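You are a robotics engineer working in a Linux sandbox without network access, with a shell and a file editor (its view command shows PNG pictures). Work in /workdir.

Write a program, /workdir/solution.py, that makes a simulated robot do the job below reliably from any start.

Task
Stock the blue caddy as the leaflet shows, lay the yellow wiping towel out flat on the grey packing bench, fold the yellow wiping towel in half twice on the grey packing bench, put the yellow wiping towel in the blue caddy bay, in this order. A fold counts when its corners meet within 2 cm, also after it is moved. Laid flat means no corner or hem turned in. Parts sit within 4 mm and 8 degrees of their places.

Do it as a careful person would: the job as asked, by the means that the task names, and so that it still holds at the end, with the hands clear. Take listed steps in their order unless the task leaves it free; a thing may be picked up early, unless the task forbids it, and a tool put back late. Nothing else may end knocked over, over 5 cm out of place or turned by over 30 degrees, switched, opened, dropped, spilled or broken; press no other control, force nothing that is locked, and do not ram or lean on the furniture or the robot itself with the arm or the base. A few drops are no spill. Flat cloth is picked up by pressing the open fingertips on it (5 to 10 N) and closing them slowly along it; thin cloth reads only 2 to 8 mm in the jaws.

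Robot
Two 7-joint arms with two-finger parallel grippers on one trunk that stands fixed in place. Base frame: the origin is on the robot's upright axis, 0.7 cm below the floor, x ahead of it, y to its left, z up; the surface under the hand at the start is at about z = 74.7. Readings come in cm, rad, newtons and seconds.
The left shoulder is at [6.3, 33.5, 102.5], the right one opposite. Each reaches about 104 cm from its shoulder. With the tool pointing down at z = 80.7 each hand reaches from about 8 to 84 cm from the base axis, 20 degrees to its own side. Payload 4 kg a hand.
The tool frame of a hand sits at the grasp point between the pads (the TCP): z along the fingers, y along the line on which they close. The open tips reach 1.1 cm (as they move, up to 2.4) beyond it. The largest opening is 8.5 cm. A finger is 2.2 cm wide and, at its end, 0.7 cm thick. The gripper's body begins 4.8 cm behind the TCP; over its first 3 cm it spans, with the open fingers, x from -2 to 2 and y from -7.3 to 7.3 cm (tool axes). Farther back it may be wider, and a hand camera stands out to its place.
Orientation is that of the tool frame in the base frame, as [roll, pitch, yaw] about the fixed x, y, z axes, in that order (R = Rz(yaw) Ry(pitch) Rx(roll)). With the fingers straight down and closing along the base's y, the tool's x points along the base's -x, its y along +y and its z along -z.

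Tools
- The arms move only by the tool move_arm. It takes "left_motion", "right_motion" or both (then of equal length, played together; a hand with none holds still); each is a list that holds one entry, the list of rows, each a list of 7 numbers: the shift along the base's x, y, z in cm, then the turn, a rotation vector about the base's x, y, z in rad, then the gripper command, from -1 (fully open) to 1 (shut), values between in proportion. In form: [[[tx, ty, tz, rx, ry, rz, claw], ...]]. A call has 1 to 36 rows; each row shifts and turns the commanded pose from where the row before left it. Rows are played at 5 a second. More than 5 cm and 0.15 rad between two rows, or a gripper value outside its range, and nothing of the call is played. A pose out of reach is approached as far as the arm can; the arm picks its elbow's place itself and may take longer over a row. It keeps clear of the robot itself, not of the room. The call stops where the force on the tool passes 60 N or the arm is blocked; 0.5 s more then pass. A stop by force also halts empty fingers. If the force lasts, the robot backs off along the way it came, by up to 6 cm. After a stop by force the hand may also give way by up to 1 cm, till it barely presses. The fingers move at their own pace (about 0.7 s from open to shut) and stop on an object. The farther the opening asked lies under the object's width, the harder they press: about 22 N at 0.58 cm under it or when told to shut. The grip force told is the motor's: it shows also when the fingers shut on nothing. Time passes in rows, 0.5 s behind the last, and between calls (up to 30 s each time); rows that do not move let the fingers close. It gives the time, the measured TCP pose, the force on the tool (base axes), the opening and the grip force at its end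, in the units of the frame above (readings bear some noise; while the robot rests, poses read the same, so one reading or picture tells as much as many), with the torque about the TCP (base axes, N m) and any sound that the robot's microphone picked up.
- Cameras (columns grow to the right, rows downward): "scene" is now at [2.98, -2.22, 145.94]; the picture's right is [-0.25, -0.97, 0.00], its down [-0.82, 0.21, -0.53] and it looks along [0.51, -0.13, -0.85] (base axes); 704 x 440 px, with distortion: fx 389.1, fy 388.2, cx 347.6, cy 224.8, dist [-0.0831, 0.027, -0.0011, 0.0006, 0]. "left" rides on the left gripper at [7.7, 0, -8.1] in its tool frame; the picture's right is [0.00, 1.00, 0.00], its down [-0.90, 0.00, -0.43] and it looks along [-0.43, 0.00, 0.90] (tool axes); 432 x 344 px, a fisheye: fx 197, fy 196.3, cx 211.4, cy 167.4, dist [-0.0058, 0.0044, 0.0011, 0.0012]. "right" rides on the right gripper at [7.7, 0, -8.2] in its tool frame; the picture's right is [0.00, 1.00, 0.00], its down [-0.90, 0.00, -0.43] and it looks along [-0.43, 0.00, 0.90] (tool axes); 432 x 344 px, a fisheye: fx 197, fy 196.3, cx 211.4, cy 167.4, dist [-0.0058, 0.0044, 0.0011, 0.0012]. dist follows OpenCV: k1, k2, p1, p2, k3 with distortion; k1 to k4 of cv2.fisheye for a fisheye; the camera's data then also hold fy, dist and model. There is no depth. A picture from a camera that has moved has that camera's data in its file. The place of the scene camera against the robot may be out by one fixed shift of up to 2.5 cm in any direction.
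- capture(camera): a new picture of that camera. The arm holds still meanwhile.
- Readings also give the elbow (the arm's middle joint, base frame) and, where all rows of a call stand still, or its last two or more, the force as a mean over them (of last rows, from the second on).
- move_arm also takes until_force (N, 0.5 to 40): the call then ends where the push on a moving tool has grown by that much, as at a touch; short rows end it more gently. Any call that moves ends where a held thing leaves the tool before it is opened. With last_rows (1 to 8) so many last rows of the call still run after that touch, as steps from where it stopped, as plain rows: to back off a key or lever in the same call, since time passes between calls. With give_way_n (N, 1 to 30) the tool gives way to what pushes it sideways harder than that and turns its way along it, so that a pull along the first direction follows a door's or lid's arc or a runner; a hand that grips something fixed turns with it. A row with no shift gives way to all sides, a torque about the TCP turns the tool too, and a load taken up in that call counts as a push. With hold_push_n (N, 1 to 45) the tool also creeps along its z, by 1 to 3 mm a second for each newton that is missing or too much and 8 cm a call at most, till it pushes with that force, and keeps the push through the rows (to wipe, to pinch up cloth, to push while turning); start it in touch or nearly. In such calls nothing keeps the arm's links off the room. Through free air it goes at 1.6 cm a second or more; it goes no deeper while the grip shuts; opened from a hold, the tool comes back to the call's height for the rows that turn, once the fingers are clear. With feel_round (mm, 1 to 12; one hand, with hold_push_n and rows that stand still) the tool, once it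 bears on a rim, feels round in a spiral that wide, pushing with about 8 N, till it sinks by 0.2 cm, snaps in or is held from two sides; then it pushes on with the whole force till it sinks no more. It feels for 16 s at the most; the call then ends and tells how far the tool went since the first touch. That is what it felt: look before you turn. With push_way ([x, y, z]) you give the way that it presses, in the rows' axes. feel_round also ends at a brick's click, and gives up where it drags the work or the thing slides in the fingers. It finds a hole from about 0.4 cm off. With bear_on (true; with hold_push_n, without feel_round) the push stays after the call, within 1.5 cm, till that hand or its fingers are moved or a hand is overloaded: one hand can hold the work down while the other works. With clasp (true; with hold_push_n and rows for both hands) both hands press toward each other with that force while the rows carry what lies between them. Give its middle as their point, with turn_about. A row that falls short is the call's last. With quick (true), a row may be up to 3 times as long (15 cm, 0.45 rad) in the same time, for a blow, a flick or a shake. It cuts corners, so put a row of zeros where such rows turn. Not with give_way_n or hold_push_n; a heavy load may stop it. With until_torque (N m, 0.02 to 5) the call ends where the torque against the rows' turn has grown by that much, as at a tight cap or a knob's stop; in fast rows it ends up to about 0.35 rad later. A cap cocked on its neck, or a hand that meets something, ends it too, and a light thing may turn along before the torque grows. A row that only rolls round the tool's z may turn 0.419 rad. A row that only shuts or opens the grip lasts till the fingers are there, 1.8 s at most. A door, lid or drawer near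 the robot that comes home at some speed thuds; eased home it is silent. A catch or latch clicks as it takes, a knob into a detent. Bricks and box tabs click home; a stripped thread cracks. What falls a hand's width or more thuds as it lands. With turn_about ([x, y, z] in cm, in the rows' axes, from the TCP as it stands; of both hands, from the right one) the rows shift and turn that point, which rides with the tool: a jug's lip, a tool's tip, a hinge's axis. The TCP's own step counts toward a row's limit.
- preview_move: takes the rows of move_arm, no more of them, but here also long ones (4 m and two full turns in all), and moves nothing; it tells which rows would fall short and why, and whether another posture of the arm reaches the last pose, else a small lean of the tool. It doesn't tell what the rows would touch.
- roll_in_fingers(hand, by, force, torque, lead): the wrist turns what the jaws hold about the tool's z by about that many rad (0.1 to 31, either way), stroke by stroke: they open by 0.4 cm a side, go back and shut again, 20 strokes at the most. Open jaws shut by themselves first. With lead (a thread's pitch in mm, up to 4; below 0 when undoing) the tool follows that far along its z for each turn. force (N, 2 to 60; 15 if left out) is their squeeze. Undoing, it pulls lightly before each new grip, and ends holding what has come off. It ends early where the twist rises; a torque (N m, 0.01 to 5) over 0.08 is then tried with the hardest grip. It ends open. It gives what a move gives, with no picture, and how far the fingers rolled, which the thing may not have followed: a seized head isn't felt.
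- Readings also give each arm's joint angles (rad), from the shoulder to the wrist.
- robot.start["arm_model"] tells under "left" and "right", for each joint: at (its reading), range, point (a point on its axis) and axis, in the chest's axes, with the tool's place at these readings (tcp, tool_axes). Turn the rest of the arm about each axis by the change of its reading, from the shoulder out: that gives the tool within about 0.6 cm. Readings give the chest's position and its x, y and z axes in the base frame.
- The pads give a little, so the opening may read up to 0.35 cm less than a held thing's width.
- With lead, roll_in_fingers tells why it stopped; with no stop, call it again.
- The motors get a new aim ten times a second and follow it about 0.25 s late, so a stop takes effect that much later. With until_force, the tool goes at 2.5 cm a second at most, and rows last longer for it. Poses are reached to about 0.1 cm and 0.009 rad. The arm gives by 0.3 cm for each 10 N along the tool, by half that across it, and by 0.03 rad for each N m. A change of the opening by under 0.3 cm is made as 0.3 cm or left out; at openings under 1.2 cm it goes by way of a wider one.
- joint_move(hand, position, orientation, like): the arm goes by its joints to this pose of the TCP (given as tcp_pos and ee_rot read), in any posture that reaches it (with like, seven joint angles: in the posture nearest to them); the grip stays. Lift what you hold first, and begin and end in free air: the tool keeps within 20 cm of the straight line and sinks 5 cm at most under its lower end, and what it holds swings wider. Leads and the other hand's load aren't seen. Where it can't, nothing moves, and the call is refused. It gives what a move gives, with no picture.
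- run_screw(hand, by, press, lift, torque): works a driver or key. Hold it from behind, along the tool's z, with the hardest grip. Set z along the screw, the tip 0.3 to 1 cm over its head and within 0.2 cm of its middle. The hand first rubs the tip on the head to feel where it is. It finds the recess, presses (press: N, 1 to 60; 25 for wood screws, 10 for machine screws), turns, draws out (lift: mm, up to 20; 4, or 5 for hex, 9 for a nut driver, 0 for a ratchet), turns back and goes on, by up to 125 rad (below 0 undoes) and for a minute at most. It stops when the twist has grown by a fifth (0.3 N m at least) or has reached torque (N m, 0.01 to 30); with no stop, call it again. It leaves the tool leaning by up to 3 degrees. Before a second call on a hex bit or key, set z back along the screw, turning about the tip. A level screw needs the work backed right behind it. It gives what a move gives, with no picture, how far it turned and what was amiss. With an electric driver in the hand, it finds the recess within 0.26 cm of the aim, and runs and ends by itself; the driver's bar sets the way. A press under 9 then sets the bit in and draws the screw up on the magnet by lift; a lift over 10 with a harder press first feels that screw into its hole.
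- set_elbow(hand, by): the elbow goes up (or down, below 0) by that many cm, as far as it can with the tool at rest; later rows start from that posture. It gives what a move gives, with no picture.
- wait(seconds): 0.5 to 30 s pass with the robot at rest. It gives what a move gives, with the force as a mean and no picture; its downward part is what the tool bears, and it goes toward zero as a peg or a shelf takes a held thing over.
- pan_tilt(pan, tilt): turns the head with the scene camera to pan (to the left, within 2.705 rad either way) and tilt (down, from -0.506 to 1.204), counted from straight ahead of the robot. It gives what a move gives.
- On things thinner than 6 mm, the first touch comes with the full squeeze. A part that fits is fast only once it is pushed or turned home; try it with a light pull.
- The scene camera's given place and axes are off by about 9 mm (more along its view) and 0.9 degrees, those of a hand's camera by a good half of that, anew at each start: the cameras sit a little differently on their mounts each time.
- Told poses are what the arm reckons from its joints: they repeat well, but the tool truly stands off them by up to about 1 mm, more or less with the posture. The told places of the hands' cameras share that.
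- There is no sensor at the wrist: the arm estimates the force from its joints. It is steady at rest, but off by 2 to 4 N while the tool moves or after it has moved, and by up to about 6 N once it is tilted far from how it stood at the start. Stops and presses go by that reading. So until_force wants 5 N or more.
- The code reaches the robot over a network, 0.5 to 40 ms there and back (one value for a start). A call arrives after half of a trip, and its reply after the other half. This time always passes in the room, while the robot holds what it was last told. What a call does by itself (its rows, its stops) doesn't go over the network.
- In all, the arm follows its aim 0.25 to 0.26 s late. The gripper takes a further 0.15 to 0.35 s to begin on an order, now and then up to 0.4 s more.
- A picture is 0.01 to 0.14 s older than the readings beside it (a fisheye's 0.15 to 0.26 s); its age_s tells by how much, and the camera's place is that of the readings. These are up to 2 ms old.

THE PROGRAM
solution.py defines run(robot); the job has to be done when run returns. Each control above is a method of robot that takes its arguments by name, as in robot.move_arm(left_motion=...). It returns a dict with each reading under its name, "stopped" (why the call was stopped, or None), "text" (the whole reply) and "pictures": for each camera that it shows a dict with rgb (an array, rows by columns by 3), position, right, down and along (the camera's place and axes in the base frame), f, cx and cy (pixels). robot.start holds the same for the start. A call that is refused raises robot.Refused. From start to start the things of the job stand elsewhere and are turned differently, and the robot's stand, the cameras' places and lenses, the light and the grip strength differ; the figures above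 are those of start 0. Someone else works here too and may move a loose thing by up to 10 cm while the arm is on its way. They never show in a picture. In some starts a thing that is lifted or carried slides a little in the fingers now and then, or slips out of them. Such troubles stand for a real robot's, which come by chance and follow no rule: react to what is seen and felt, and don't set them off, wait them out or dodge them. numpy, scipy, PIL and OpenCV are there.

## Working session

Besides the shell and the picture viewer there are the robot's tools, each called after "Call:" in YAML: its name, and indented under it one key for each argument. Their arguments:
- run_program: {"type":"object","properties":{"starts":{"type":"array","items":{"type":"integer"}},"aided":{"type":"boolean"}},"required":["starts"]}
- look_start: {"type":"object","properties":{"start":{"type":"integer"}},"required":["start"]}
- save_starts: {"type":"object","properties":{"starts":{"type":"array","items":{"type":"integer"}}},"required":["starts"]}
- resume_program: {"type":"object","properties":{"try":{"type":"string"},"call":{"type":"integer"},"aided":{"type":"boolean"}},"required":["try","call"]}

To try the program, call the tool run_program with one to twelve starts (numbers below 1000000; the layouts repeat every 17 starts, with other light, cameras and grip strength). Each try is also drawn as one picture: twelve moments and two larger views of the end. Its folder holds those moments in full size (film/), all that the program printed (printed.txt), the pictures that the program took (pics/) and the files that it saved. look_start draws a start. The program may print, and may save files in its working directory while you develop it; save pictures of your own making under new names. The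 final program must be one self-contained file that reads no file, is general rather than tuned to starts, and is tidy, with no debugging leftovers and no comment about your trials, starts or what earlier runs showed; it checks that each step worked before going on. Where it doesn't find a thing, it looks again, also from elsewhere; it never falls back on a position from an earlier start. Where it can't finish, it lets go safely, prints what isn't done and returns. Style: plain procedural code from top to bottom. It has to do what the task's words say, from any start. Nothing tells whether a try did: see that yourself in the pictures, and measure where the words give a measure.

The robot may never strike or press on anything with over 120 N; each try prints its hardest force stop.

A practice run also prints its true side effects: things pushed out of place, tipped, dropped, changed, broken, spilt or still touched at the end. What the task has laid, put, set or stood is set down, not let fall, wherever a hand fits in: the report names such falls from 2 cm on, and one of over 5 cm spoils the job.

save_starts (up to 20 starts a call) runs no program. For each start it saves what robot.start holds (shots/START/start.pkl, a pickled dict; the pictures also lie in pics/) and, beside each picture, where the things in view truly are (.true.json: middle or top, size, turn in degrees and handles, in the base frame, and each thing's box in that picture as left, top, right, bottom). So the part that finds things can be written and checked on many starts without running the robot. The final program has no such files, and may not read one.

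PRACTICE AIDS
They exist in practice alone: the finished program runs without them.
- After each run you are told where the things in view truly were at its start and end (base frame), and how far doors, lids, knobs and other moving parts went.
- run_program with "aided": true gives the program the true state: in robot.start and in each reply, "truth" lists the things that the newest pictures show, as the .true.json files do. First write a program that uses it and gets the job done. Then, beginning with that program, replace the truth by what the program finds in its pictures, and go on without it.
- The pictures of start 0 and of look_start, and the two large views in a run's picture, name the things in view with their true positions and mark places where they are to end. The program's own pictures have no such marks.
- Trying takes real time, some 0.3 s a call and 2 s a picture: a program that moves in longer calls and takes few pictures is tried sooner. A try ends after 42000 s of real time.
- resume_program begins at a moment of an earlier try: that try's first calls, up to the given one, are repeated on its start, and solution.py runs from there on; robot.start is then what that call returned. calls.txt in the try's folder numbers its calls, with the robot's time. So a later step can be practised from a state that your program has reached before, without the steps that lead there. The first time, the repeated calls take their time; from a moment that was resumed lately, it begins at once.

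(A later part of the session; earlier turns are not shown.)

Call:
run_program:
  starts: [128,129,130,131,132,133,134,135,136,137,138,139]
  aided: true

```text
start 128: the program ran to its end; ended at 928 s after 406 calls; force stops 0; side effects: none; picture: runs/061_start128/film.png
truly, at the start (base frame, cm): soda wash bottle middle [77.8, 36.7, 80.3], turned -174.0 degrees; top-up water bottle middle [56.5, 43.9, 81.8], turned -90.0 degrees; terminal grease tub middle [48.4, 51.4, 77.8], turned -90.0 degrees; bulb hydrometer middle [73.3, 42.8, 81.8], turned 78.0 degrees; spare fuse tube middle [27.0, 55.9, 77.9], turned 176.0 degrees; plus post adapter middle [40.5, 43.7, 77.5], turned -90.0 degrees; minus post adapter middle [47.0, 56.5, 77.0], turned -132.0 degrees; terminal brush middle [26.0, 43.6, 78.9], turned 118.0 degrees; yellow wiping towel middle [45.8, 0.1, 76.5], its own corners [[44.1, -3.7, 74.9], [35.7, 1.2, 74.9], [42.3, 8.6, 76.8], [54.9, -11.7, 74.9]], 30% lying open; grey packing bench top [64.9, -10.9, 74.6], turned -90.0 degrees; blue caddy bay top [39.6, 26.0, 75.1], turned -90.0 degrees; supplies stand middle [44.4, 47.6, 75.5], turned -90.0 degrees; blue call-out caddy middle [45.1, 26.1, 76.4], turned -90.0 degrees; blue work t-shirt middle [46.7, -32.4, 78.7], its own corners (two of the hem, then the upper outer ends) [[50.9, -18.8, 74.8], [48.5, -32.4, 74.7], [39.0, -23.9, 74.8], [54.5, -25.4, 74.7]], the middle of its top edge [45.9, -46.3, 75.5], 13% lying open
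truly, at the end (base frame, cm): soda wash bottle middle [58.4, 23.5, 80.8], turned -159.0 degrees; top-up water bottle middle [58.3, 33.8, 81.8], turned -89.0 degrees; terminal grease tub middle [58.5, 18.2, 77.8], turned -90.0 degrees; bulb hydrometer middle [58.3, 28.4, 82.3], turned 78.0 degrees; spare fuse tube middle [52.7, 18.3, 78.4], turned 101.0 degrees; plus post adapter middle [52.6, 33.7, 77.5], turned -89.0 degrees; minus post adapter middle [52.7, 28.7, 77.5], turned -177.0 degrees; terminal brush middle [52.7, 23.4, 79.4], turned 28.0 degrees; yellow wiping towel middle [39.4, 26.9, 76.3], its own corners [[46.4, 18.5, 75.4], [46.8, 18.1, 76.0], [46.9, 17.9, 76.6], [46.7, 19.4, 77.1]], 26% lying open; grey packing bench top [64.9, -10.9, 74.6], turned -90.0 degrees; blue caddy bay top [39.6, 26.0, 75.1], turned -90.0 degrees; blue work t-shirt middle [46.7, -32.4, 78.7], its own corners (two of the hem, then the upper outer ends) [[49.3, -18.2, 74.8], [48.5, -32.4, 74.7], [39.0, -23.9, 74.8], [54.5, -25.4, 74.7]], the middle of its top edge [45.9, -46.3, 75.5], 13% lying open; supplies stand middle [44.4, 47.6, 75.5], turned -90.0 degrees; blue call-out caddy middle [45.1, 26.1, 76.4], turned -90.0 degrees; folded blue t-shirt middle [69.7, -63.1, 77.5], turned -88.0 degrees; folded blue t-shirt middle [71.4, -62.6, 75.5], turned -91.0 degrees
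CRASH TypeError("is_folded() got an unexpected keyword argument 'slack'")

start 129: the program ran to its end; ended at 984 s after 403 calls; force stops 0; side effects: none; picture: runs/061_start129/film.png
truly, at the start (base frame, cm): soda wash bottle middle [44.5, 72.1, 79.9], turned 62.0 degrees; top-up water bottle middle [55.6, 86.9, 80.4], turned 60.0 degrees; terminal grease tub middle [33.5, 74.6, 76.9], turned -59.0 degrees; bulb hydrometer middle [37.5, 68.1, 81.4], turned -59.0 degrees; spare fuse tube middle [26.7, 70.4, 77.5], turned -59.0 degrees; plus post adapter middle [58.2, 72.2, 76.1], turned 17.0 degrees; minus post adapter middle [18.0, 70.3, 76.1], turned 21.0 degrees; terminal brush middle [18.3, 56.6, 78.0], turned -132.0 degrees; yellow wiping towel middle [57.7, 29.2, 75.6], its own corners [[58.3, 25.1, 73.9], [48.5, 25.0, 73.9], [50.3, 34.7, 75.9], [71.6, 23.8, 73.9]], 30% lying open; grey packing bench top [79.8, 29.6, 73.7], turned -59.0 degrees; blue caddy bay top [39.1, 48.3, 74.2], turned -59.0 degrees; blue call-out caddy middle [43.7, 51.2, 75.5], turned -59.0 degrees; supplies stand middle [32.1, 69.2, 74.6], turned -59.0 degrees; blue work t-shirt middle [75.2, 1.9, 77.8], its own corners (two of the hem, then the upper outer ends) [[71.9, 15.7, 73.8], [76.8, 2.8, 73.8], [64.2, 5.2, 73.9], [78.3, 11.9, 73.8]], the middle of its top edge [81.7, -10.5, 74.6], 13% lying open
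truly, at the end (base frame, cm): soda wash bottle middle [56.4, 55.8, 79.9], turned 47.0 degrees; top-up water bottle middle [51.1, 64.6, 80.9], turned -15.0 degrees; terminal grease tub middle [59.1, 51.1, 76.9], turned -66.0 degrees; bulb hydrometer middle [53.9, 59.9, 81.4], turned -59.0 degrees; spare fuse tube middle [54.4, 48.4, 77.5], turned -59.0 degrees; plus post adapter middle [46.4, 61.6, 76.6], turned 17.0 degrees; minus post adapter middle [49.0, 57.3, 76.6], turned -39.0 degrees; terminal brush middle [51.6, 52.9, 78.5], turned -178.0 degrees; yellow wiping towel middle [37.5, 48.7, 75.4], its own corners [[47.9, 44.3, 74.5], [47.1, 45.3, 76.3], [47.8, 43.9, 76.0], [48.0, 44.3, 75.2]], 26% lying open; grey packing bench top [79.8, 29.6, 73.7], turned -59.0 degrees; blue caddy bay top [39.1, 48.3, 74.2], turned -59.0 degrees; supplies stand middle [32.1, 69.2, 74.6], turned -59.0 degrees; blue call-out caddy middle [43.7, 51.2, 75.5], turned -59.0 degrees
CRASH TypeError("is_folded() got an unexpected keyword argument 'slack'")

start 130: the program ran to its end; ended at 960 s after 437 calls; force stops 0; side effects: none; picture: runs/061_start130/film.png
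truly, at the start (base frame, cm): soda wash bottle middle [65.2, 55.4, 79.1], turned 165.0 degrees; top-up water bottle middle [75.6, 47.4, 80.1], turned -157.0 degrees; terminal grease tub middle [49.4, 51.3, 76.5], turned -78.0 degrees; bulb hydrometer middle [50.9, 43.8, 81.0], turned -78.0 degrees; spare fuse tube middle [41.5, 49.6, 77.2], turned -78.0 degrees; plus post adapter middle [33.6, 48.1, 76.2], turned -24.0 degrees; minus post adapter middle [29.5, 52.3, 75.7], turned -100.0 degrees; terminal brush middle [35.2, 40.6, 78.1], turned -78.0 degrees; yellow wiping towel middle [55.6, 0.5, 75.2], its own corners [[54.6, -3.5, 73.6], [45.4, -0.2, 73.6], [50.5, 8.3, 75.6], [66.7, -9.4, 73.6]], 30% lying open; grey packing bench top [76.3, -6.8, 73.3], turned -79.0 degrees; blue caddy bay top [44.8, 24.9, 73.8], turned -79.0 degrees; supplies stand middle [46.2, 46.7, 74.3], turned -78.0 degrees; blue call-out caddy middle [50.2, 26.0, 75.1], turned -79.0 degrees
truly, at the end (base frame, cm): soda wash bottle middle [63.7, 25.9, 79.6], turned 165.0 degrees; top-up water bottle middle [61.8, 35.9, 80.6], turned -172.0 degrees; terminal grease tub middle [64.6, 20.6, 76.5], turned -83.0 degrees; bulb hydrometer middle [62.7, 30.6, 81.0], turned -78.0 degrees; spare fuse tube middle [59.1, 19.6, 77.2], turned -78.0 degrees; plus post adapter middle [56.1, 34.9, 76.2], turned -54.0 degrees; minus post adapter middle [57.2, 29.9, 76.2], turned -145.0 degrees; terminal brush middle [58.1, 24.7, 78.1], turned -78.0 degrees; yellow wiping towel middle [43.7, 25.7, 75.0], its own corners [[51.5, 18.0, 74.1], [52.0, 17.8, 74.7], [51.9, 17.4, 75.2], [51.2, 18.8, 76.0]], 26% lying open; grey packing bench top [76.3, -6.8, 73.3], turned -79.0 degrees; blue caddy bay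 top [44.8, 24.9, 73.8], turned -79.0 degrees; supplies stand middle [46.2, 46.7, 74.3], turned -78.0 degrees; blue call-out caddy middle [50.2, 26.0, 75.1], turned -79.0 degrees; blue work t-shirt middle [62.3, -31.2, 77.4], its own corners (two of the hem, then the upper outer ends) [[62.3, -16.7, 73.5], [64.1, -30.9, 73.5], [53.2, -24.3, 73.6], [68.7, -22.9, 73.4]], the middle of its top edge [64.1, -45.1, 74.2], 13% lying open
grease tub: the fingers lost their hold; looking again
CRASH TypeError("is_folded() got an unexpected keyword argument 'slack'")

start 131: the program ran to its end; ended at 29 s after 12 calls; force stops 0; side effects: none; picture: runs/061_start131/film.png
truly, at the start (base frame, cm): soda wash bottle middle [43.7, 60.8, 80.5], turned 48.0 degrees; top-up water bottle middle [53.3, 54.8, 81.5], turned -78.0 degrees; terminal grease tub middle [71.3, 58.2, 76.9], turned 114.0 degrees; bulb hydrometer middle [35.6, 59.2, 81.9], turned -9.0 degrees; spare fuse tube middle [61.3, 64.2, 77.6], turned 97.0 degrees; plus post adapter middle [37.6, 51.5, 77.1], turned -78.0 degrees; minus post adapter middle [24.8, 45.1, 76.6], turned -7.0 degrees; terminal brush middle [22.9, 56.1, 78.5], turned 116.0 degrees; yellow wiping towel middle [51.5, 9.8, 76.1], its own corners [[50.6, 5.7, 74.5], [41.3, 8.9, 74.5], [46.3, 17.5, 76.5], [62.7, 0.0, 74.5]], 30% lying open; grey packing bench top [72.4, 2.8, 74.2], turned -78.0 degrees; blue caddy bay top [40.3, 34.0, 74.7], turned -78.0 degrees; supplies stand middle [40.8, 56.1, 75.2], turned -78.0 degrees; blue call-out caddy middle [45.7, 35.1, 76.0], turned -78.0 degrees; blue work t-shirt middle [58.7, -21.9, 78.3], its own corners (two of the hem, then the upper outer ends) [[60.3,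 -7.7, 74.4], [60.5, -21.5, 74.3], [49.5, -15.0, 74.5], [65.0, -13.5, 74.3]], the middle of its top edge [60.8, -35.7, 75.1], 13% lying open
truly, at the end (base frame, cm): soda wash bottle middle [43.7, 60.8, 80.5], turned 48.0 degrees; top-up water bottle middle [53.3, 54.8, 81.5], turned -78.0 degrees; terminal grease tub middle [71.3, 58.2, 76.9], turned 114.0 degrees; bulb hydrometer middle [35.6, 59.2, 81.9], turned -9.0 degrees; spare fuse tube middle [61.3, 64.2, 77.6], turned 97.0 degrees; plus post adapter middle [37.6, 51.5, 77.1], turned -78.0 degrees; minus post adapter middle [24.8, 45.1, 76.6], turned -7.0 degrees; terminal brush middle [22.9, 56.1, 78.5], turned 116.0 degrees; yellow wiping towel middle [51.5, 9.8, 76.1], its own corners [[50.6, 5.7, 74.5], [41.3, 8.9, 74.5], [46.3, 17.5, 76.5], [62.7, 0.0, 74.5]], 30% lying open; grey packing bench top [72.4, 2.8, 74.2], turned -78.0 degrees; blue caddy bay top [40.3, 34.0, 74.7], turned -78.0 degrees; blue call-out caddy middle [45.7, 35.1, 76.0], turned -78.0 degrees; supplies stand middle [40.8, 56.1, 75.2], turned -78.0 degrees; blue work t-shirt middle [58.7, -21.9, 78.3], its own corners (two of the hem, then the upper outer ends) [[60.3, -7.7, 74.4], [60.5, -21.5, 74.3], [49.5, -15.0, 74.5], [65.0, -13.5, 74.3]], the middle of its top edge [60.8, -35.7, 75.1], 13% lying open; call-out leaflet middle [93.1, 52.0, 87.5], turned -79.0 degrees
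Stopped, as a move was stopped: stopped in row 7 (left hand): the arm was blocked (upper arm on something outside); the commanded pose is now the measured one.  Not done: stocking the hydrometer, stocking the water bottle, stocking the grease tub, stocking the soda bottle, stocking the minus adapter, stocking the plus adapter, stocking the fuse tube, stocking the brush, folding and stowing the towel.

start 132: the program ran to its end; ended at 843 s after 377 calls; force stops 0; side effects: none; picture: runs/061_start132/film.png
truly, at the start (base frame, cm): soda wash bottle middle [62.2, 61.9, 79.2], turned 15.0 degrees; top-up water bottle middle [72.7, 68.5, 80.2], turned 55.0 degrees; terminal grease tub middle [42.1, 69.1, 76.6], turned -78.0 degrees; bulb hydrometer middle [43.7, 61.6, 81.1], turned -78.0 degrees; spare fuse tube middle [34.3, 67.5, 77.3], turned -78.0 degrees; plus post adapter middle [21.5, 59.3, 75.8], turned 165.0 degrees; minus post adapter middle [21.2, 68.9, 75.8], turned -164.0 degrees; terminal brush middle [28.0, 58.4, 78.2], turned -78.0 degrees; yellow wiping towel middle [49.6, 18.2, 75.3], its own corners [[48.7, 14.2, 73.7], [39.4, 17.4, 73.7], [44.4, 25.9, 75.7], [60.8, 8.4, 73.7]], 30% lying open; grey packing bench top [70.4, 11.2, 73.4], turned -78.0 degrees; blue caddy bay top [38.5, 42.5, 73.9], turned -78.0 degrees; supplies stand middle [39.0, 64.6, 74.4], turned -78.0 degrees; blue call-out caddy middle [43.8, 43.6, 75.2], turned -78.0 degrees; blue work t-shirt middle [56.7, -13.4, 77.5], its own corners (two of the hem, then the upper outer ends) [[58.3, 0.7, 73.6], [58.5, -13.1, 73.6], [47.5, -6.6, 73.7], [63.0, -5.0, 73.5]], the middle of its top edge [58.7, -27.3, 74.3], 13% lying open
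truly, at the end (base frame, cm): soda wash bottle middle [57.2, 43.7, 79.7], turned 15.0 degrees; top-up water bottle middle [55.2, 53.6, 80.7], turned 10.0 degrees; terminal grease tub middle [58.3, 38.4, 76.6], turned -79.0 degrees; bulb hydrometer middle [56.3, 48.5, 81.1], turned -78.0 degrees; spare fuse tube middle [52.7, 37.5, 77.3], turned -78.0 degrees; plus post adapter middle [49.7, 52.6, 76.3], turned 45.0 degrees; minus post adapter middle [50.8, 47.8, 76.3], turned 136.0 degrees; terminal brush middle [51.8, 42.4, 78.2], turned -78.0 degrees; yellow wiping towel middle [38.0, 43.0, 75.1], its own corners [[47.1, 35.8, 75.7], [46.8, 37.3, 76.0], [46.7, 36.5, 74.2], [47.4, 36.4, 74.8]], 26% lying open; grey packing bench top [70.4, 11.2, 73.4], turned -78.0 degrees; blue caddy bay top [38.5, 42.5, 73.9], turned -78.0 degrees; supplies stand middle [39.0, 64.6, 74.4], turned -78.0 degrees; blue call-out caddy middle [43.8, 43.6, 75.2], turned -78.0 degrees; blue work t-shirt middle [56.7, -13.4, 77.5], its own corners (two of the hem, then the upper outer ends) [[58.0, 1.0, 73.6], [58.5, -13.1, 73.6], [47.5, -6.6, 73.7], [63.0, -5.0, 73.5]], the middle of its top edge [58.7, -27.3, 74.3], 13% lying open
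CRASH TypeError("is_folded() got an unexpected keyword argument 'slack'")

start 133: the program ran to its end; ended at 1806 s after 747 calls; force stops 0; side effects: none; picture: runs/061_start133/film.png
truly, at the start (base frame, cm): soda wash bottle middle [67.9, 59.6, 79.2], turned 140.0 degrees; top-up water bottle middle [76.0, 58.5, 80.2], turned 36.0 degrees; terminal grease tub middle [51.3, 62.3, 76.6], turned -82.0 degrees; bulb hydrometer middle [52.4, 54.8, 81.1], turned -82.0 degrees; spare fuse tube middle [43.4, 61.2, 77.3], turned -82.0 degrees; plus post adapter middle [30.8, 59.1, 75.8], turned -115.0 degrees; minus post adapter middle [44.3, 66.5, 75.8], turned -167.0 degrees; terminal brush middle [30.0, 49.2, 77.7], turned 39.0 degrees; yellow wiping towel middle [55.5, 11.1, 75.3], its own corners [[54.4, 7.1, 73.7], [45.3, 10.9, 73.7], [50.9, 19.1, 75.7], [66.1, 0.6, 73.7]], 30% lying open; grey packing bench top [75.9, 2.7, 73.4], turned -82.0 degrees; blue caddy bay top [46.0, 36.0, 73.9], turned -82.0 degrees; supplies stand middle [47.9, 58.0, 74.4], turned -82.0 degrees; blue call-out caddy middle [51.4, 36.8, 75.2], turned -82.0 degrees
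truly, at the end (base frame, cm): soda wash bottle middle [64.9, 36.1, 79.7], turned 139.0 degrees; top-up water bottle middle [63.4, 46.1, 80.7], turned 5.0 degrees; terminal grease tub middle [65.5, 30.7, 76.6], turned -93.0 degrees; bulb hydrometer middle [64.0, 40.8, 81.1], turned -82.0 degrees; spare fuse tube middle [60.1, 30.1, 77.3], turned -82.0 degrees; plus post adapter middle [57.8, 45.4, 76.3], turned -145.0 degrees; minus post adapter middle [58.6, 40.5, 76.3], turned 149.0 degrees; terminal brush middle [59.3, 35.3, 78.2], turned 39.0 degrees; yellow wiping towel middle [45.2, 36.7, 75.2], its own corners [[53.0, 29.1, 74.2], [52.2, 29.8, 76.0], [53.5, 28.5, 75.6], [53.7, 28.7, 74.8]], 26% lying open; grey packing bench top [75.9, 2.7, 73.4], turned -82.0 degrees; blue caddy bay top [46.0, 36.1, 73.9], turned -82.0 degrees; supplies stand middle [47.9, 58.0, 74.4], turned -82.0 degrees; blue call-out caddy middle [51.4, 36.8, 75.2], turned -82.0 degrees; blue work t-shirt middle [60.5, -20.9, 77.4], its own corners (two of the hem, then the upper outer ends) [[62.1, -6.7, 73.6], [62.5, -20.7, 73.6], [51.8, -13.5, 73.5], [67.5, -13.0, 73.5]], the middle of its top edge [61.8, -34.8, 74.3], 13% lying open
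towel: its second fold is not even; beginning anew
towel: the left hand did not get the towel; looking again
towel: the towel cannot be reached there; looking again
CRASH TypeError("is_folded() got an unexpected keyword argument 'slack'")

start 134: the program ran to its end; ended at 968 s after 430 calls; force stops 0; side effects: none; picture: runs/061_start134/film.png
truly, at the start (base frame, cm): soda wash bottle middle [89.5, 31.2, 78.8], turned -5.0 degrees; top-up water bottle middle [71.9, 26.2, 80.3], turned -98.0 degrees; terminal grease tub middle [65.0, 34.8, 76.3], turned -98.0 degrees; bulb hydrometer middle [64.0, 27.2, 80.8], turned -98.0 degrees; spare fuse tube middle [46.5, 42.1, 76.4], turned 99.0 degrees; plus post adapter middle [84.5, 33.8, 75.5], turned 145.0 degrees; minus post adapter middle [42.5, 34.7, 75.5], turned 12.0 degrees; terminal brush middle [42.0, 27.8, 77.4], turned -98.0 degrees; yellow wiping towel middle [55.2, -15.7, 75.0], its own corners [[53.0, -19.2, 73.3], [45.3, -13.1, 73.3], [52.9, -6.7, 75.3], [62.5, -28.6, 73.3]], 30% lying open; grey packing bench top [72.5, -29.3, 73.1], turned -98.0 degrees; blue caddy bay top [52.7, 10.9, 73.6], turned -98.0 degrees; supplies stand middle [60.5, 31.5, 74.0], turned -98.0 degrees; blue call-out caddy middle [58.2, 10.2, 74.9], turned -98.0 degrees; blue work t-shirt middle [51.5, -47.9, 77.2], its own corners (two of the hem, then the upper outer ends) [[57.6, -35.1, 73.2], [53.2, -48.2, 73.2], [45.0, -38.4, 73.3], [60.2, -42.1, 73.2]], the middle of its top edge [48.8, -61.6, 74.0], 13% lying open
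truly, at the end (base frame, cm): soda wash bottle middle [71.2, 6.7, 79.3], turned 11.0 degrees; top-up water bottle middle [72.3, 16.7, 80.3], turned -94.0 degrees; terminal grease tub middle [70.5, 1.3, 76.3], turned -131.0 degrees; bulb hydrometer middle [71.7, 11.4, 80.8], turned -96.0 degrees; spare fuse tube middle [65.1, 2.2, 76.9], turned 70.0 degrees; plus post adapter middle [66.6, 17.5, 76.0], turned 131.0 degrees; minus post adapter middle [66.0, 12.6, 76.0], turned 19.0 degrees; terminal brush middle [65.5, 7.3, 77.9], turned -97.0 degrees; yellow wiping towel middle [52.5, 11.7, 74.8], its own corners [[58.2, 2.4, 73.8], [58.7, 2.0, 74.4], [59.0, 1.7, 75.0], [58.7, 3.8, 76.9]], 26% lying open; grey packing bench top [72.5, -29.3, 73.1], turned -98.0 degrees; blue caddy bay top [52.9, 11.4, 73.6], turned -96.0 degrees; blue work t-shirt middle [51.5, -47.9, 77.2], its own corners (two of the hem, then the upper outer ends) [[57.7, -35.1, 73.2], [53.2, -48.2, 73.2], [45.0, -38.4, 73.3], [60.2, -42.1, 73.2]], the middle of its top edge [48.8, -61.6, 74.0], 13% lying open; supplies stand middle [60.5, 31.5, 74.0], turned -98.0 degrees; blue call-out caddy middle [58.3, 10.8, 74.9], turned -96.0 degrees
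minus adapter: the fingers lost their hold; looking again
CRASH TypeError("is_folded() got an unexpected keyword argument 'slack'")

start 135: the program ran to its end; ended at 1478 s after 636 calls; force stops 0; side effects: none; picture: runs/061_start135/film.png
truly, at the start (base frame, cm): soda wash bottle middle [81.4, 35.7, 78.8], turned -110.0 degrees; top-up water bottle middle [61.7, 39.7, 80.3], turned -89.0 degrees; terminal grease tub middle [53.6, 47.2, 76.3], turned -89.0 degrees; bulb hydrometer middle [53.7, 39.6, 80.8], turned -89.0 degrees; spare fuse tube middle [31.7, 38.8, 76.4], turned 103.0 degrees; plus post adapter middle [45.7, 39.5, 76.0], turned -89.0 degrees; minus post adapter middle [35.4, 51.6, 75.5], turned 9.0 degrees; terminal brush middle [62.2, 46.8, 77.9], turned 139.0 degrees; yellow wiping towel middle [51.3, -4.2, 75.0], its own corners [[49.7, -8.0, 73.4], [41.2, -3.1, 73.4], [47.7, 4.4, 75.3], [60.5, -15.9, 73.4]], 30% lying open; grey packing bench top [70.4, -15.1, 73.1], turned -89.0 degrees; blue caddy bay top [45.0, 21.8, 73.6], turned -89.0 degrees; supplies stand middle [49.7, 43.3, 74.0], turned -89.0 degrees; blue call-out caddy middle [50.5, 21.8, 74.9], turned -89.0 degrees; blue work t-shirt middle [52.3, -36.6, 77.2], its own corners (two of the hem, then the upper outer ends) [[56.5, -23.0, 73.2], [54.2, -36.6, 73.2], [44.6, -28.1, 73.3], [60.1, -29.6, 73.2]], the middle of its top edge [51.7, -50.6, 74.0], 13% lying open
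truly, at the end (base frame, cm): soda wash bottle middle [63.7, 19.3, 79.3], turned -65.0 degrees; top-up water bottle middle [63.6, 29.6, 80.3], turned -89.0 degrees; terminal grease tub middle [63.8, 14.0, 76.3], turned -97.0 degrees; bulb hydrometer middle [63.6, 24.3, 80.8], turned -89.0 degrees; spare fuse tube middle [58.1, 14.1, 76.9], turned 103.0 degrees; plus post adapter middle [57.9, 29.5, 76.0], turned -81.0 degrees; minus post adapter middle [58.1, 24.5, 76.0], turned -36.0 degrees; terminal brush middle [58.2, 19.2, 77.9], turned 140.0 degrees; yellow wiping towel middle [45.5, 22.3, 74.8], its own corners [[53.8, 14.5, 74.4], [53.2, 14.9, 73.9], [53.5, 15.8, 75.8], [54.1, 14.3, 75.9]], 27% lying open; grey packing bench top [70.4, -15.1, 73.1], turned -89.0 degrees; blue caddy bay top [45.0, 21.8, 73.6], turned -89.0 degrees; blue work t-shirt middle [52.3, -36.6, 77.2], its own corners (two of the hem, then the upper outer ends) [[56.5, -22.9, 73.2], [54.2, -36.6, 73.2], [44.4, -28.1, 73.2], [60.1, -29.6, 73.2]], the middle of its top edge [51.7, -50.6, 74.0], 13% lying open; supplies stand middle [49.7, 43.3, 74.0], turned -89.0 degrees; blue call-out caddy middle [50.5, 21.8, 74.9], turned -89.0 degrees
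plus adapter: the fingers did not get the plus adapter; looking again
towel: its second fold is not even; beginning anew
towel: a hand fell short; looking again
CRASH TypeError("is_folded() got an unexpected keyword argument 'slack'")

start 136: the program ran to its end; ended at 1039 s after 490 calls; force stops 0; side effects: none; picture: runs/061_start136/film.png
truly, at the start (base frame, cm): soda wash bottle middle [64.7, 42.7, 79.7], turned -95.0 degrees; top-up water bottle middle [63.9, 35.1, 80.7], turned -95.0 degrees; terminal grease tub middle [56.7, 43.4, 76.6], turned -95.0 degrees; bulb hydrometer middle [34.7, 41.7, 80.6], turned 45.0 degrees; spare fuse tube middle [71.1, 35.2, 76.8], turned 46.0 degrees; plus post adapter middle [72.3, 40.0, 75.8], turned 159.0 degrees; minus post adapter middle [34.4, 47.9, 75.8], turned 95.0 degrees; terminal brush middle [77.8, 42.0, 77.7], turned -149.0 degrees; yellow wiping towel middle [48.9, -7.4, 75.3], its own corners [[46.9, -11.0, 73.7], [39.0, -5.2, 73.7], [46.3, 1.5, 75.7], [56.8, -20.0, 73.7]], 30% lying open; grey packing bench top [66.8, -20.2, 73.4], turned -95.0 degrees; blue caddy bay top [45.4, 19.1, 73.9], turned -95.0 degrees; blue call-out caddy middle [50.9, 18.6, 75.2], turned -95.0 degrees; supplies stand middle [52.4, 40.0, 74.4], turned -95.0 degrees; blue work t-shirt middle [46.6, -39.7, 77.5], its own corners (two of the hem, then the upper outer ends) [[52.2, -26.7, 73.6], [48.4, -39.9, 73.6], [39.7, -30.5, 73.7], [55.0, -33.5, 73.5]], the middle of its top edge [44.4, -53.5, 74.3], 13% lying open
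truly, at the end (base frame, cm): soda wash bottle middle [63.8, 14.8, 79.7], turned -92.0 degrees; top-up water bottle middle [64.8, 24.9, 80.7], turned -95.0 degrees; terminal grease tub middle [63.4, 9.4, 76.6], turned -96.0 degrees; bulb hydrometer middle [64.1, 19.7, 81.1], turned 41.0 degrees; spare fuse tube middle [57.7, 10.0, 77.3], turned 46.0 degrees; plus post adapter middle [59.1, 25.4, 76.3], turned 114.0 degrees; minus post adapter middle [58.8, 20.5, 76.3], turned 35.0 degrees; terminal brush middle [58.3, 15.2, 78.2], turned -149.0 degrees; yellow wiping towel middle [46.1, 19.7, 75.2], its own corners [[54.8, 14.5, 76.6], [54.3, 10.9, 75.6], [54.6, 11.5, 74.2], [52.3, 11.6, 74.2]], 26% lying open; grey packing bench top [66.8, -20.2, 73.4], turned -95.0 degrees; blue caddy bay top [45.4, 19.1, 73.9], turned -95.0 degrees; blue work t-shirt middle [46.5, -39.7, 77.5], its own corners (two of the hem, then the upper outer ends) [[51.9, -26.6, 73.6], [48.4, -39.9, 73.6], [39.6, -30.5, 73.5], [55.0, -33.5, 73.5]], the middle of its top edge [44.4, -53.5, 74.3], 13% lying open; supplies stand middle [52.4, 40.0, 74.4], turned -95.0 degrees; blue call-out caddy middle [50.9, 18.6, 75.2], turned -95.0 degrees
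CRASH TypeError("is_folded() got an unexpected keyword argument 'slack'")

start 137: the program ran to its end; ended at 940 s after 409 calls; force stops 0; side effects: none; picture: runs/061_start137/film.png
truly, at the start (base frame, cm): soda wash bottle middle [75.7, 31.9, 79.6], turned -1.0 degrees; top-up water bottle middle [59.7, 31.7, 81.1], turned -95.0 degrees; terminal grease tub middle [68.9, 35.6, 76.6], turned -80.0 degrees; bulb hydrometer middle [51.7, 32.3, 81.6], turned -95.0 degrees; spare fuse tube middle [31.2, 40.6, 77.2], turned 42.0 degrees; plus post adapter middle [43.8, 33.0, 76.8], turned -95.0 degrees; minus post adapter middle [59.3, 39.2, 76.8], turned 116.0 degrees; terminal brush middle [28.6, 31.9, 78.2], turned 28.0 degrees; yellow wiping towel middle [45.1, -10.9, 75.8], its own corners [[43.1, -14.6, 74.2], [35.1, -8.9, 74.2], [42.4, -2.1, 76.1], [53.1, -23.5, 74.2]], 30% lying open; grey packing bench top [63.1, -23.7, 73.9], turned -95.0 degrees; blue caddy bay top [41.3, 15.4, 74.4], turned -95.0 degrees; supplies stand middle [48.1, 36.5, 74.8], turned -95.0 degrees; blue call-out caddy middle [46.8, 15.0, 75.7], turned -95.0 degrees; blue work t-shirt middle [43.0, -43.3, 78.0], its own corners (two of the hem, then the upper outer ends) [[48.5, -30.2, 74.1], [44.8, -43.5, 74.0], [36.1, -34.2, 74.1], [51.4, -37.1, 74.0]], the middle of its top edge [41.0, -57.2, 74.8], 13% lying open
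truly, at the end (base frame, cm): soda wash bottle middle [59.6, 11.2, 80.1], turned 14.0 degrees; top-up water bottle middle [60.5, 21.4, 81.1], turned -94.0 degrees; terminal grease tub middle [59.4, 5.9, 77.1], turned -78.0 degrees; bulb hydrometer middle [60.0, 16.1, 81.6], turned -94.0 degrees; spare fuse tube middle [53.7, 6.5, 77.7], turned 72.0 degrees; plus post adapter middle [54.9, 22.0, 76.8], turned -95.0 degrees; minus post adapter middle [54.4, 16.9, 76.8], turned 117.0 degrees; terminal brush middle [54.2, 11.7, 78.7], turned -47.0 degrees; yellow wiping towel middle [42.1, 16.2, 75.6], its own corners [[50.5, 10.8, 76.9], [49.3, 8.2, 74.7], [50.0, 7.6, 75.4], [50.5, 8.0, 76.4]], 26% lying open; grey packing bench top [63.1, -23.7, 73.9], turned -95.0 degrees; blue caddy bay top [41.3, 15.5, 74.4], turned -95.0 degrees; blue work t-shirt middle [43.0, -43.3, 78.0], its own corners (two of the hem, then the upper outer ends) [[48.6, -30.2, 74.0], [44.8, -43.5, 74.0], [36.1, -34.2, 74.1], [51.4, -37.1, 74.0]], the middle of its top edge [41.0, -57.2, 74.8], 13% lying open; supplies stand middle [48.1, 36.5, 74.8], turned -95.0 degrees; blue call-out caddy middle [46.8, 15.0, 75.7], turned -95.0 degrees
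CRASH TypeError("is_folded() got an unexpected keyword argument 'slack'")

start 138: the program ran to its end; ended at 1032 s after 465 calls; force stops 0; side effects: none; picture: runs/061_start138/film.png
truly, at the start (base frame, cm): soda wash bottle middle [63.8, 44.8, 81.1], turned -100.0 degrees; top-up water bottle middle [83.6, 45.8, 81.6], turned -147.0 degrees; terminal grease tub middle [56.0, 52.6, 78.1], turned -88.0 degrees; bulb hydrometer middle [82.7, 53.9, 82.1], turned -138.0 degrees; spare fuse tube middle [34.0, 48.8, 78.2], turned 151.0 degrees; plus post adapter middle [48.2, 44.7, 77.8], turned -88.0 degrees; minus post adapter middle [33.1, 55.6, 77.3], turned 107.0 degrees; terminal brush middle [40.2, 44.5, 79.7], turned -88.0 degrees; yellow wiping towel middle [54.6, 1.2, 76.8], its own corners [[53.0, -2.7, 75.2], [44.5, 2.1, 75.2], [50.9, 9.7, 77.1], [64.0, -10.4, 75.2]], 30% lying open; grey packing bench top [73.9, -9.3, 74.9], turned -88.0 degrees; blue caddy bay top [47.8, 27.0, 75.4], turned -88.0 degrees; supplies stand middle [52.1, 48.6, 75.8], turned -88.0 degrees; blue call-out caddy middle [53.3, 27.2, 76.7], turned -88.0 degrees; blue work t-shirt middle [56.2, -31.2, 79.0], its own corners (two of the hem, then the upper outer ends) [[60.2, -17.5, 75.0], [58.0, -31.2, 75.0], [48.3, -22.9, 75.1], [63.8, -24.0, 75.0]], the middle of its top edge [55.8, -45.2, 75.8], 13% lying open
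truly, at the end (base frame, cm): soda wash bottle middle [66.5, 24.9, 81.1], turned -100.0 degrees; top-up water bottle middle [66.2, 35.2, 82.1], turned 168.0 degrees; terminal grease tub middle [66.8, 19.8, 78.1], turned -88.0 degrees; bulb hydrometer middle [66.3, 29.9, 82.6], turned -139.0 degrees; spare fuse tube middle [61.0, 19.5, 78.7], turned 150.0 degrees; plus post adapter middle [60.6, 35.0, 77.8], turned -88.0 degrees; minus post adapter middle [60.9, 30.0, 77.8], turned 62.0 degrees; terminal brush middle [49.0, 31.6, 76.9], turned 2.0 degrees; yellow wiping towel middle [54.6, 1.2, 76.8], its own corners [[53.0, -2.7, 75.2], [44.5, 2.1, 75.2], [50.9, 9.7, 77.1], [64.0, -10.4, 75.2]], 30% lying open; grey packing bench top [73.9, -9.3, 74.9], turned -88.0 degrees; blue caddy bay top [47.8, 27.0, 75.4], turned -88.0 degrees; supplies stand middle [52.1, 48.7, 75.8], turned -88.0 degrees; blue call-out caddy middle [53.3, 27.2, 76.7], turned -88.0 degrees; blue work t-shirt middle [56.2, -31.2, 79.0], its own corners (two of the hem, then the upper outer ends) [[60.2, -17.5, 75.0], [58.0, -31.2, 75.0], [48.3, -22.9, 75.1], [63.8, -24.0, 75.0]], the middle of its top edge [55.8, -45.2, 75.8], 13% lying open
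brush: the fingers lost their hold; looking again
brush: the fingers lost their hold; looking again
brush: the fingers did not get the brush; looking again
brush: the hand met something on its way to the brush; looking again
brush: the fingers did not get the brush; looking again
brush: the brush is not where it was; looking again
brush: the brush cannot be reached or has no room round it; looking again
brush: the brush cannot be reached or has no room round it; looking again
brush: the brush cannot be reached or has no room round it; looking again
Stopped, as the brush cannot be reached or has no room round it.  Not done: stocking the brush, folding and stowing the towel.

start 139: the program ran to its end; ended at 877 s after 378 calls; force stops 0; side effects: none; picture: runs/061_start139/film.png
truly, at the start (base frame, cm): soda wash bottle middle [68.0, 30.7, 80.2], turned -103.0 degrees; top-up water bottle middle [66.4, 23.3, 81.2], turned -103.0 degrees; terminal grease tub middle [60.2, 32.5, 77.2], turned -103.0 degrees; bulb hydrometer middle [84.1, 19.1, 81.2], turned -19.0 degrees; spare fuse tube middle [52.4, 34.3, 77.8], turned -103.0 degrees; plus post adapter middle [38.4, 35.1, 76.4], turned 122.0 degrees; minus post adapter middle [66.2, 36.5, 76.4], turned -153.0 degrees; terminal brush middle [43.0, 28.6, 78.8], turned -103.0 degrees; yellow wiping towel middle [46.0, -16.9, 75.9], its own corners [[43.5, -20.2, 74.3], [36.4, -13.5, 74.3], [44.5, -7.8, 76.2], [52.2, -30.4, 74.3]], 30% lying open; grey packing bench top [62.1, -31.9, 74.0], turned -103.0 degrees; blue caddy bay top [45.9, 9.8, 74.5], turned -103.0 degrees; blue work t-shirt middle [39.5, -48.7, 78.1], its own corners (two of the hem, then the upper outer ends)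 [[46.7, -36.4, 74.2], [41.2, -49.1, 74.1], [33.9, -38.6, 74.2], [48.7, -43.6, 74.1]], the middle of its top edge [35.6, -62.1, 74.9], 13% lying open; blue call-out caddy middle [51.3, 8.6, 75.8], turned -103.0 degrees; supplies stand middle [55.5, 29.7, 74.9], turned -103.0 degrees
truly, at the end (base frame, cm): soda wash bottle middle [63.7, 4.2, 80.2], turned -102.0 degrees; top-up water bottle middle [65.8, 14.1, 81.2], turned -102.0 degrees; terminal grease tub middle [62.8, -1.1, 77.2], turned -151.0 degrees; bulb hydrometer middle [64.7, 8.8, 81.7], turned -18.0 degrees; spare fuse tube middle [57.3, 0.1, 77.8], turned -101.0 degrees; plus post adapter middle [60.4, 15.3, 76.9], turned 124.0 degrees; minus post adapter middle [59.3, 10.4, 76.9], turned 164.0 degrees; terminal brush middle [58.3, 5.1, 78.8], turned -101.0 degrees; yellow wiping towel middle [45.0, 10.6, 75.7], its own corners [[49.3, 0.6, 74.8], [49.9, 0.1, 75.4], [49.9, 0.0, 76.0], [50.2, 1.6, 77.0]], 25% lying open; grey packing bench top [62.1, -31.9, 74.0], turned -103.0 degrees; blue caddy bay top [46.1, 10.4, 74.5], turned -101.0 degrees; supplies stand middle [55.5, 29.7, 74.9], turned -103.0 degrees; blue work t-shirt middle [39.5, -48.7, 78.1], its own corners (two of the hem, then the upper outer ends) [[46.5, -36.4, 74.2], [41.2, -49.1, 74.1], [33.9, -38.6, 74.2], [48.7, -43.6, 74.1]], the middle of its top edge [35.6, -62.1, 74.9], 13% lying open; blue call-out caddy middle [51.4, 9.3, 75.8], turned -101.0 degrees
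CRASH TypeError("is_folded() got an unexpected keyword argument 'slack'")
```

```bash
cd /workdir && cat dev/traces.py | head -120 && ls runs | tail -5 && cat mk.sh && wc -l src/*.py
```

```text
for _n,_a in (('search_part',1),('measure_frame',0),('aim_head',0),('pick_up',1),('insert',1),('is_seated',1),('transfer',1)): _trace(_n,_a)
for _n in ('stock_part','survey'): _trace(_n,1,True)
_rc=refit_caddy
def refit_caddy(v):
    r=_rc(v); log(' = caddy',r,S['caddy']); return r
_mb=measure_bench
def measure_bench(v): _mb(v); log('BENCH',S['wall'],S['front'],S['back'],S['stand'])
_fp=fit_part
def fit_part(*a,**k): _D['fit']=r=_fp(*a,**k); return r
_ch=check_hold
def check_hold(name,*a):
    hold=S['hold']; r=_ch(name,*a); p,R=pose('left'); t=true_part(name); new=S['hold']
    log('HOLD',name[:5],r,'dfoot',R@(new[0]-hold[0]),'dax',(R@(new[1]-hold[1]))[:2],*(['Terr',t[0]-p-R@(new[0]+new[1]*part_height(name)/2),t[1]] if t else []),'w',opening('left'),'pic',_D['pic']-1); return r
_pt=plan_transfer
def plan_transfer(name,ends):
    t=_time.process_time(); r=_pt(name,ends); log('PLAN',name[:5],S['parts'].get(name),'true',true_part(name),'hold',r[0],'to',r[1],r[2][1][1],r[2][-2][1],'%.0fs'%(_time.process_time()-t)); return r
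_is=is_seated
def is_seated(name):
    _D['fit']=None; r=_is(name); t=true_part(name); f=_D['fit']
    if f: log('SEAT',name[:5],r,f[0]-seat(name),f[1][:2],f[2],*(['T',t[0]-seat(name)-UP*part_height(name)/2,t[1]] if t else []))
    return r
def mark(): pass
def tw(tag=''):
    t={t['name']:t for t in _D.get('last_truth') or []}.get('yellow wiping towel')
    if t:
        c=to_bench(t['own_corners']); d=length((c[:,None]-c)[...,:2]); g=d.max() if d.max()<20 else min(max(d[0,1],d[2,3]),max(d[0,3],d[1,2]))
        log('TW',tag,_D['pic'],' '.join('(%.1f %.1f %.1f)'%tuple(q) for q in c),'open',t['lies_open'],'top %.1f'%(t['top_z']-S['origin'][2]),'GAP %.1f'%g if g<8 and tag=='see' else '')
_carry=carry
def carry(*a,**k):
    _carry(*a,**k)
    if _D.get('film'): look('scene'); tw('carry')
_st=see_towel
def see_towel(*a,**k): r=_st(*a,**k); tw('see'); log('QUAD',area(r),' '.join('(%.1f %.1f)'%tuple(q[:2]) for q in four_corners(r))); return r
for _n in ('mark','trail','spread','turn_over','fold_first','fold_second','stow'): _trace(_n,0,True)
_trace('plan_pinch',0)
_pinch=pinch
def pinch(*a,**k):
    try: return _pinch(*a,**k)
    finally:
        if _D.get('film'):
            for h in S['pinched']: look(h)
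            tw('pinch')
def tc():
    look('scene'); tw('tc'); return np.array([to_bench(q)*[1,1,0] for q in _D['truth']['yellow wiping towel']['own_corners']])
def prep(robot):
    begin(robot); find_caddy(); park("right"); measure_frame(); park("left"); aim_head()
    S.update(wall=32.6,front=-20.4,back=39.2,stand=vec(-.5,21.2,0),stocked=list(HOLES),parts={n:(seat(n),UP) for n in HOLES})
    choose_site(); log('SITE',S['site'],S['heaps'])
_co=corners_of
def corners_of(o): r=_co(o); log('TIPS',' '.join('%.0f(%.0f %.0f %.0f°)'%(a,*p[:2],np.degrees(heading(w))) for a,p,w in r)); return r
_sw=sweep
def sweep(hands,push,width,*a):
    _sw(hands,push,width,*a)
    if not width: log('RES pinch',*[x for h in hands for x in (h[0],opening(h))])
def res(tag,yaw=0):
    if 'yellow wiping towel' not in _D['truth']: return
    c=to_bench(_D['truth']['yellow wiping towel']['own_corners'])
    if tag=='f1':
        i=np.argsort(c[:,0]); n,f=i[:2],i[2:]
        hems=[(a,b) for a in f for b in n if (a-b)%2]
        if len(hems)!=2: log('RES f1 ??',c); _D['order']=[0,1,2,3]; return
        lo,up=sorted(hems,key=lambda h:c[h[0],2]+c[h[1],2]); _D['order']=[lo[0],up[0],up[1],lo[1]]; c=c[_D['order']]
        log('RES f1 far (%.1f %.1f) near (%.1f %.1f)'%(*(c[1]-c[0])[:2],*(c[2]-c[3])[:2]))
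    else:
        c=c[_D['order']]@facing(yaw); log('RES',tag,*[a+'('+' '.join('%.1f'%v for v in (c[1:,k]-c[0,k] if k<2 else c[3:,2]))+')' for k,a in enumerate('xyz')],'GAP %.1f'%length((c[:,None]-c)[...,:2]).max())
_isf=is_folded
def is_folded(o,times):
    r=_isf(o,times)
    if times==1 and r: res('f1')
    if not r: log('RES notfolded',times)
    return r
_cg=corner_gap
def corner_gap(o,deg):
    r=_cg(o,deg); log('CLOSE',_D['pic'])
    if 'order' in _D and 'yellow wiping towel' in _D['truth']: res('%s%d est%.1f'%('B' if deg else 'b',_D['pic'],r),deg)
    else: log('RES est%.1f'%r)
    return r
for _n in ('unfold','do_towel'): _trace(_n,0,True)
def pop():
    import fcntl
    with open('/workdir/dev/queue.txt','r+') as f:
        fcntl.flock(f,fcntl.LOCK_EX); L=f.read().strip().split('\n'); f.seek(0); f.truncate(); f.write('\n'.join(L[1:]))
    log('RES',L[0]); return L[0]
061_start135
061_start136
061_start137
061_start138
061_start139
#!/bin/bash
# ./mk.sh [dev script]  : dev build with harness;  ./mk.sh final : the final program
cd /workdir
if [ "$1" = final ]; then cat src/p*.py > solution.py; else python3 - "$1" <<'P'
import glob,sys
s=''.join(open(f).read() for f in sorted(glob.glob('src/p*.py')))+(open(sys.argv[1]).read() if sys.argv[1] else '')
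s+=open('dev/harness.py').read().replace("exec(open('/workdir/dev/traces.py').read())",open('dev/traces.py').read())
open('solution.py','w').write(s)
P
fi
python3 -c "import ast;ast.parse(open('/workdir/solution.py').read())"
   163 src/p1_head.py
   324 src/p2_arm.py
   186 src/p3_cam.py
   251 src/p4_room.py
   271 src/p5_items.py
   319 src/p6_stock.py
   153 src/p7_towel.py
   238 src/p8a_handle.py
   163 src/p8b_lay.py
   171 src/p8c_fold.py
    41 src/p9_run.py
  2280 total
```

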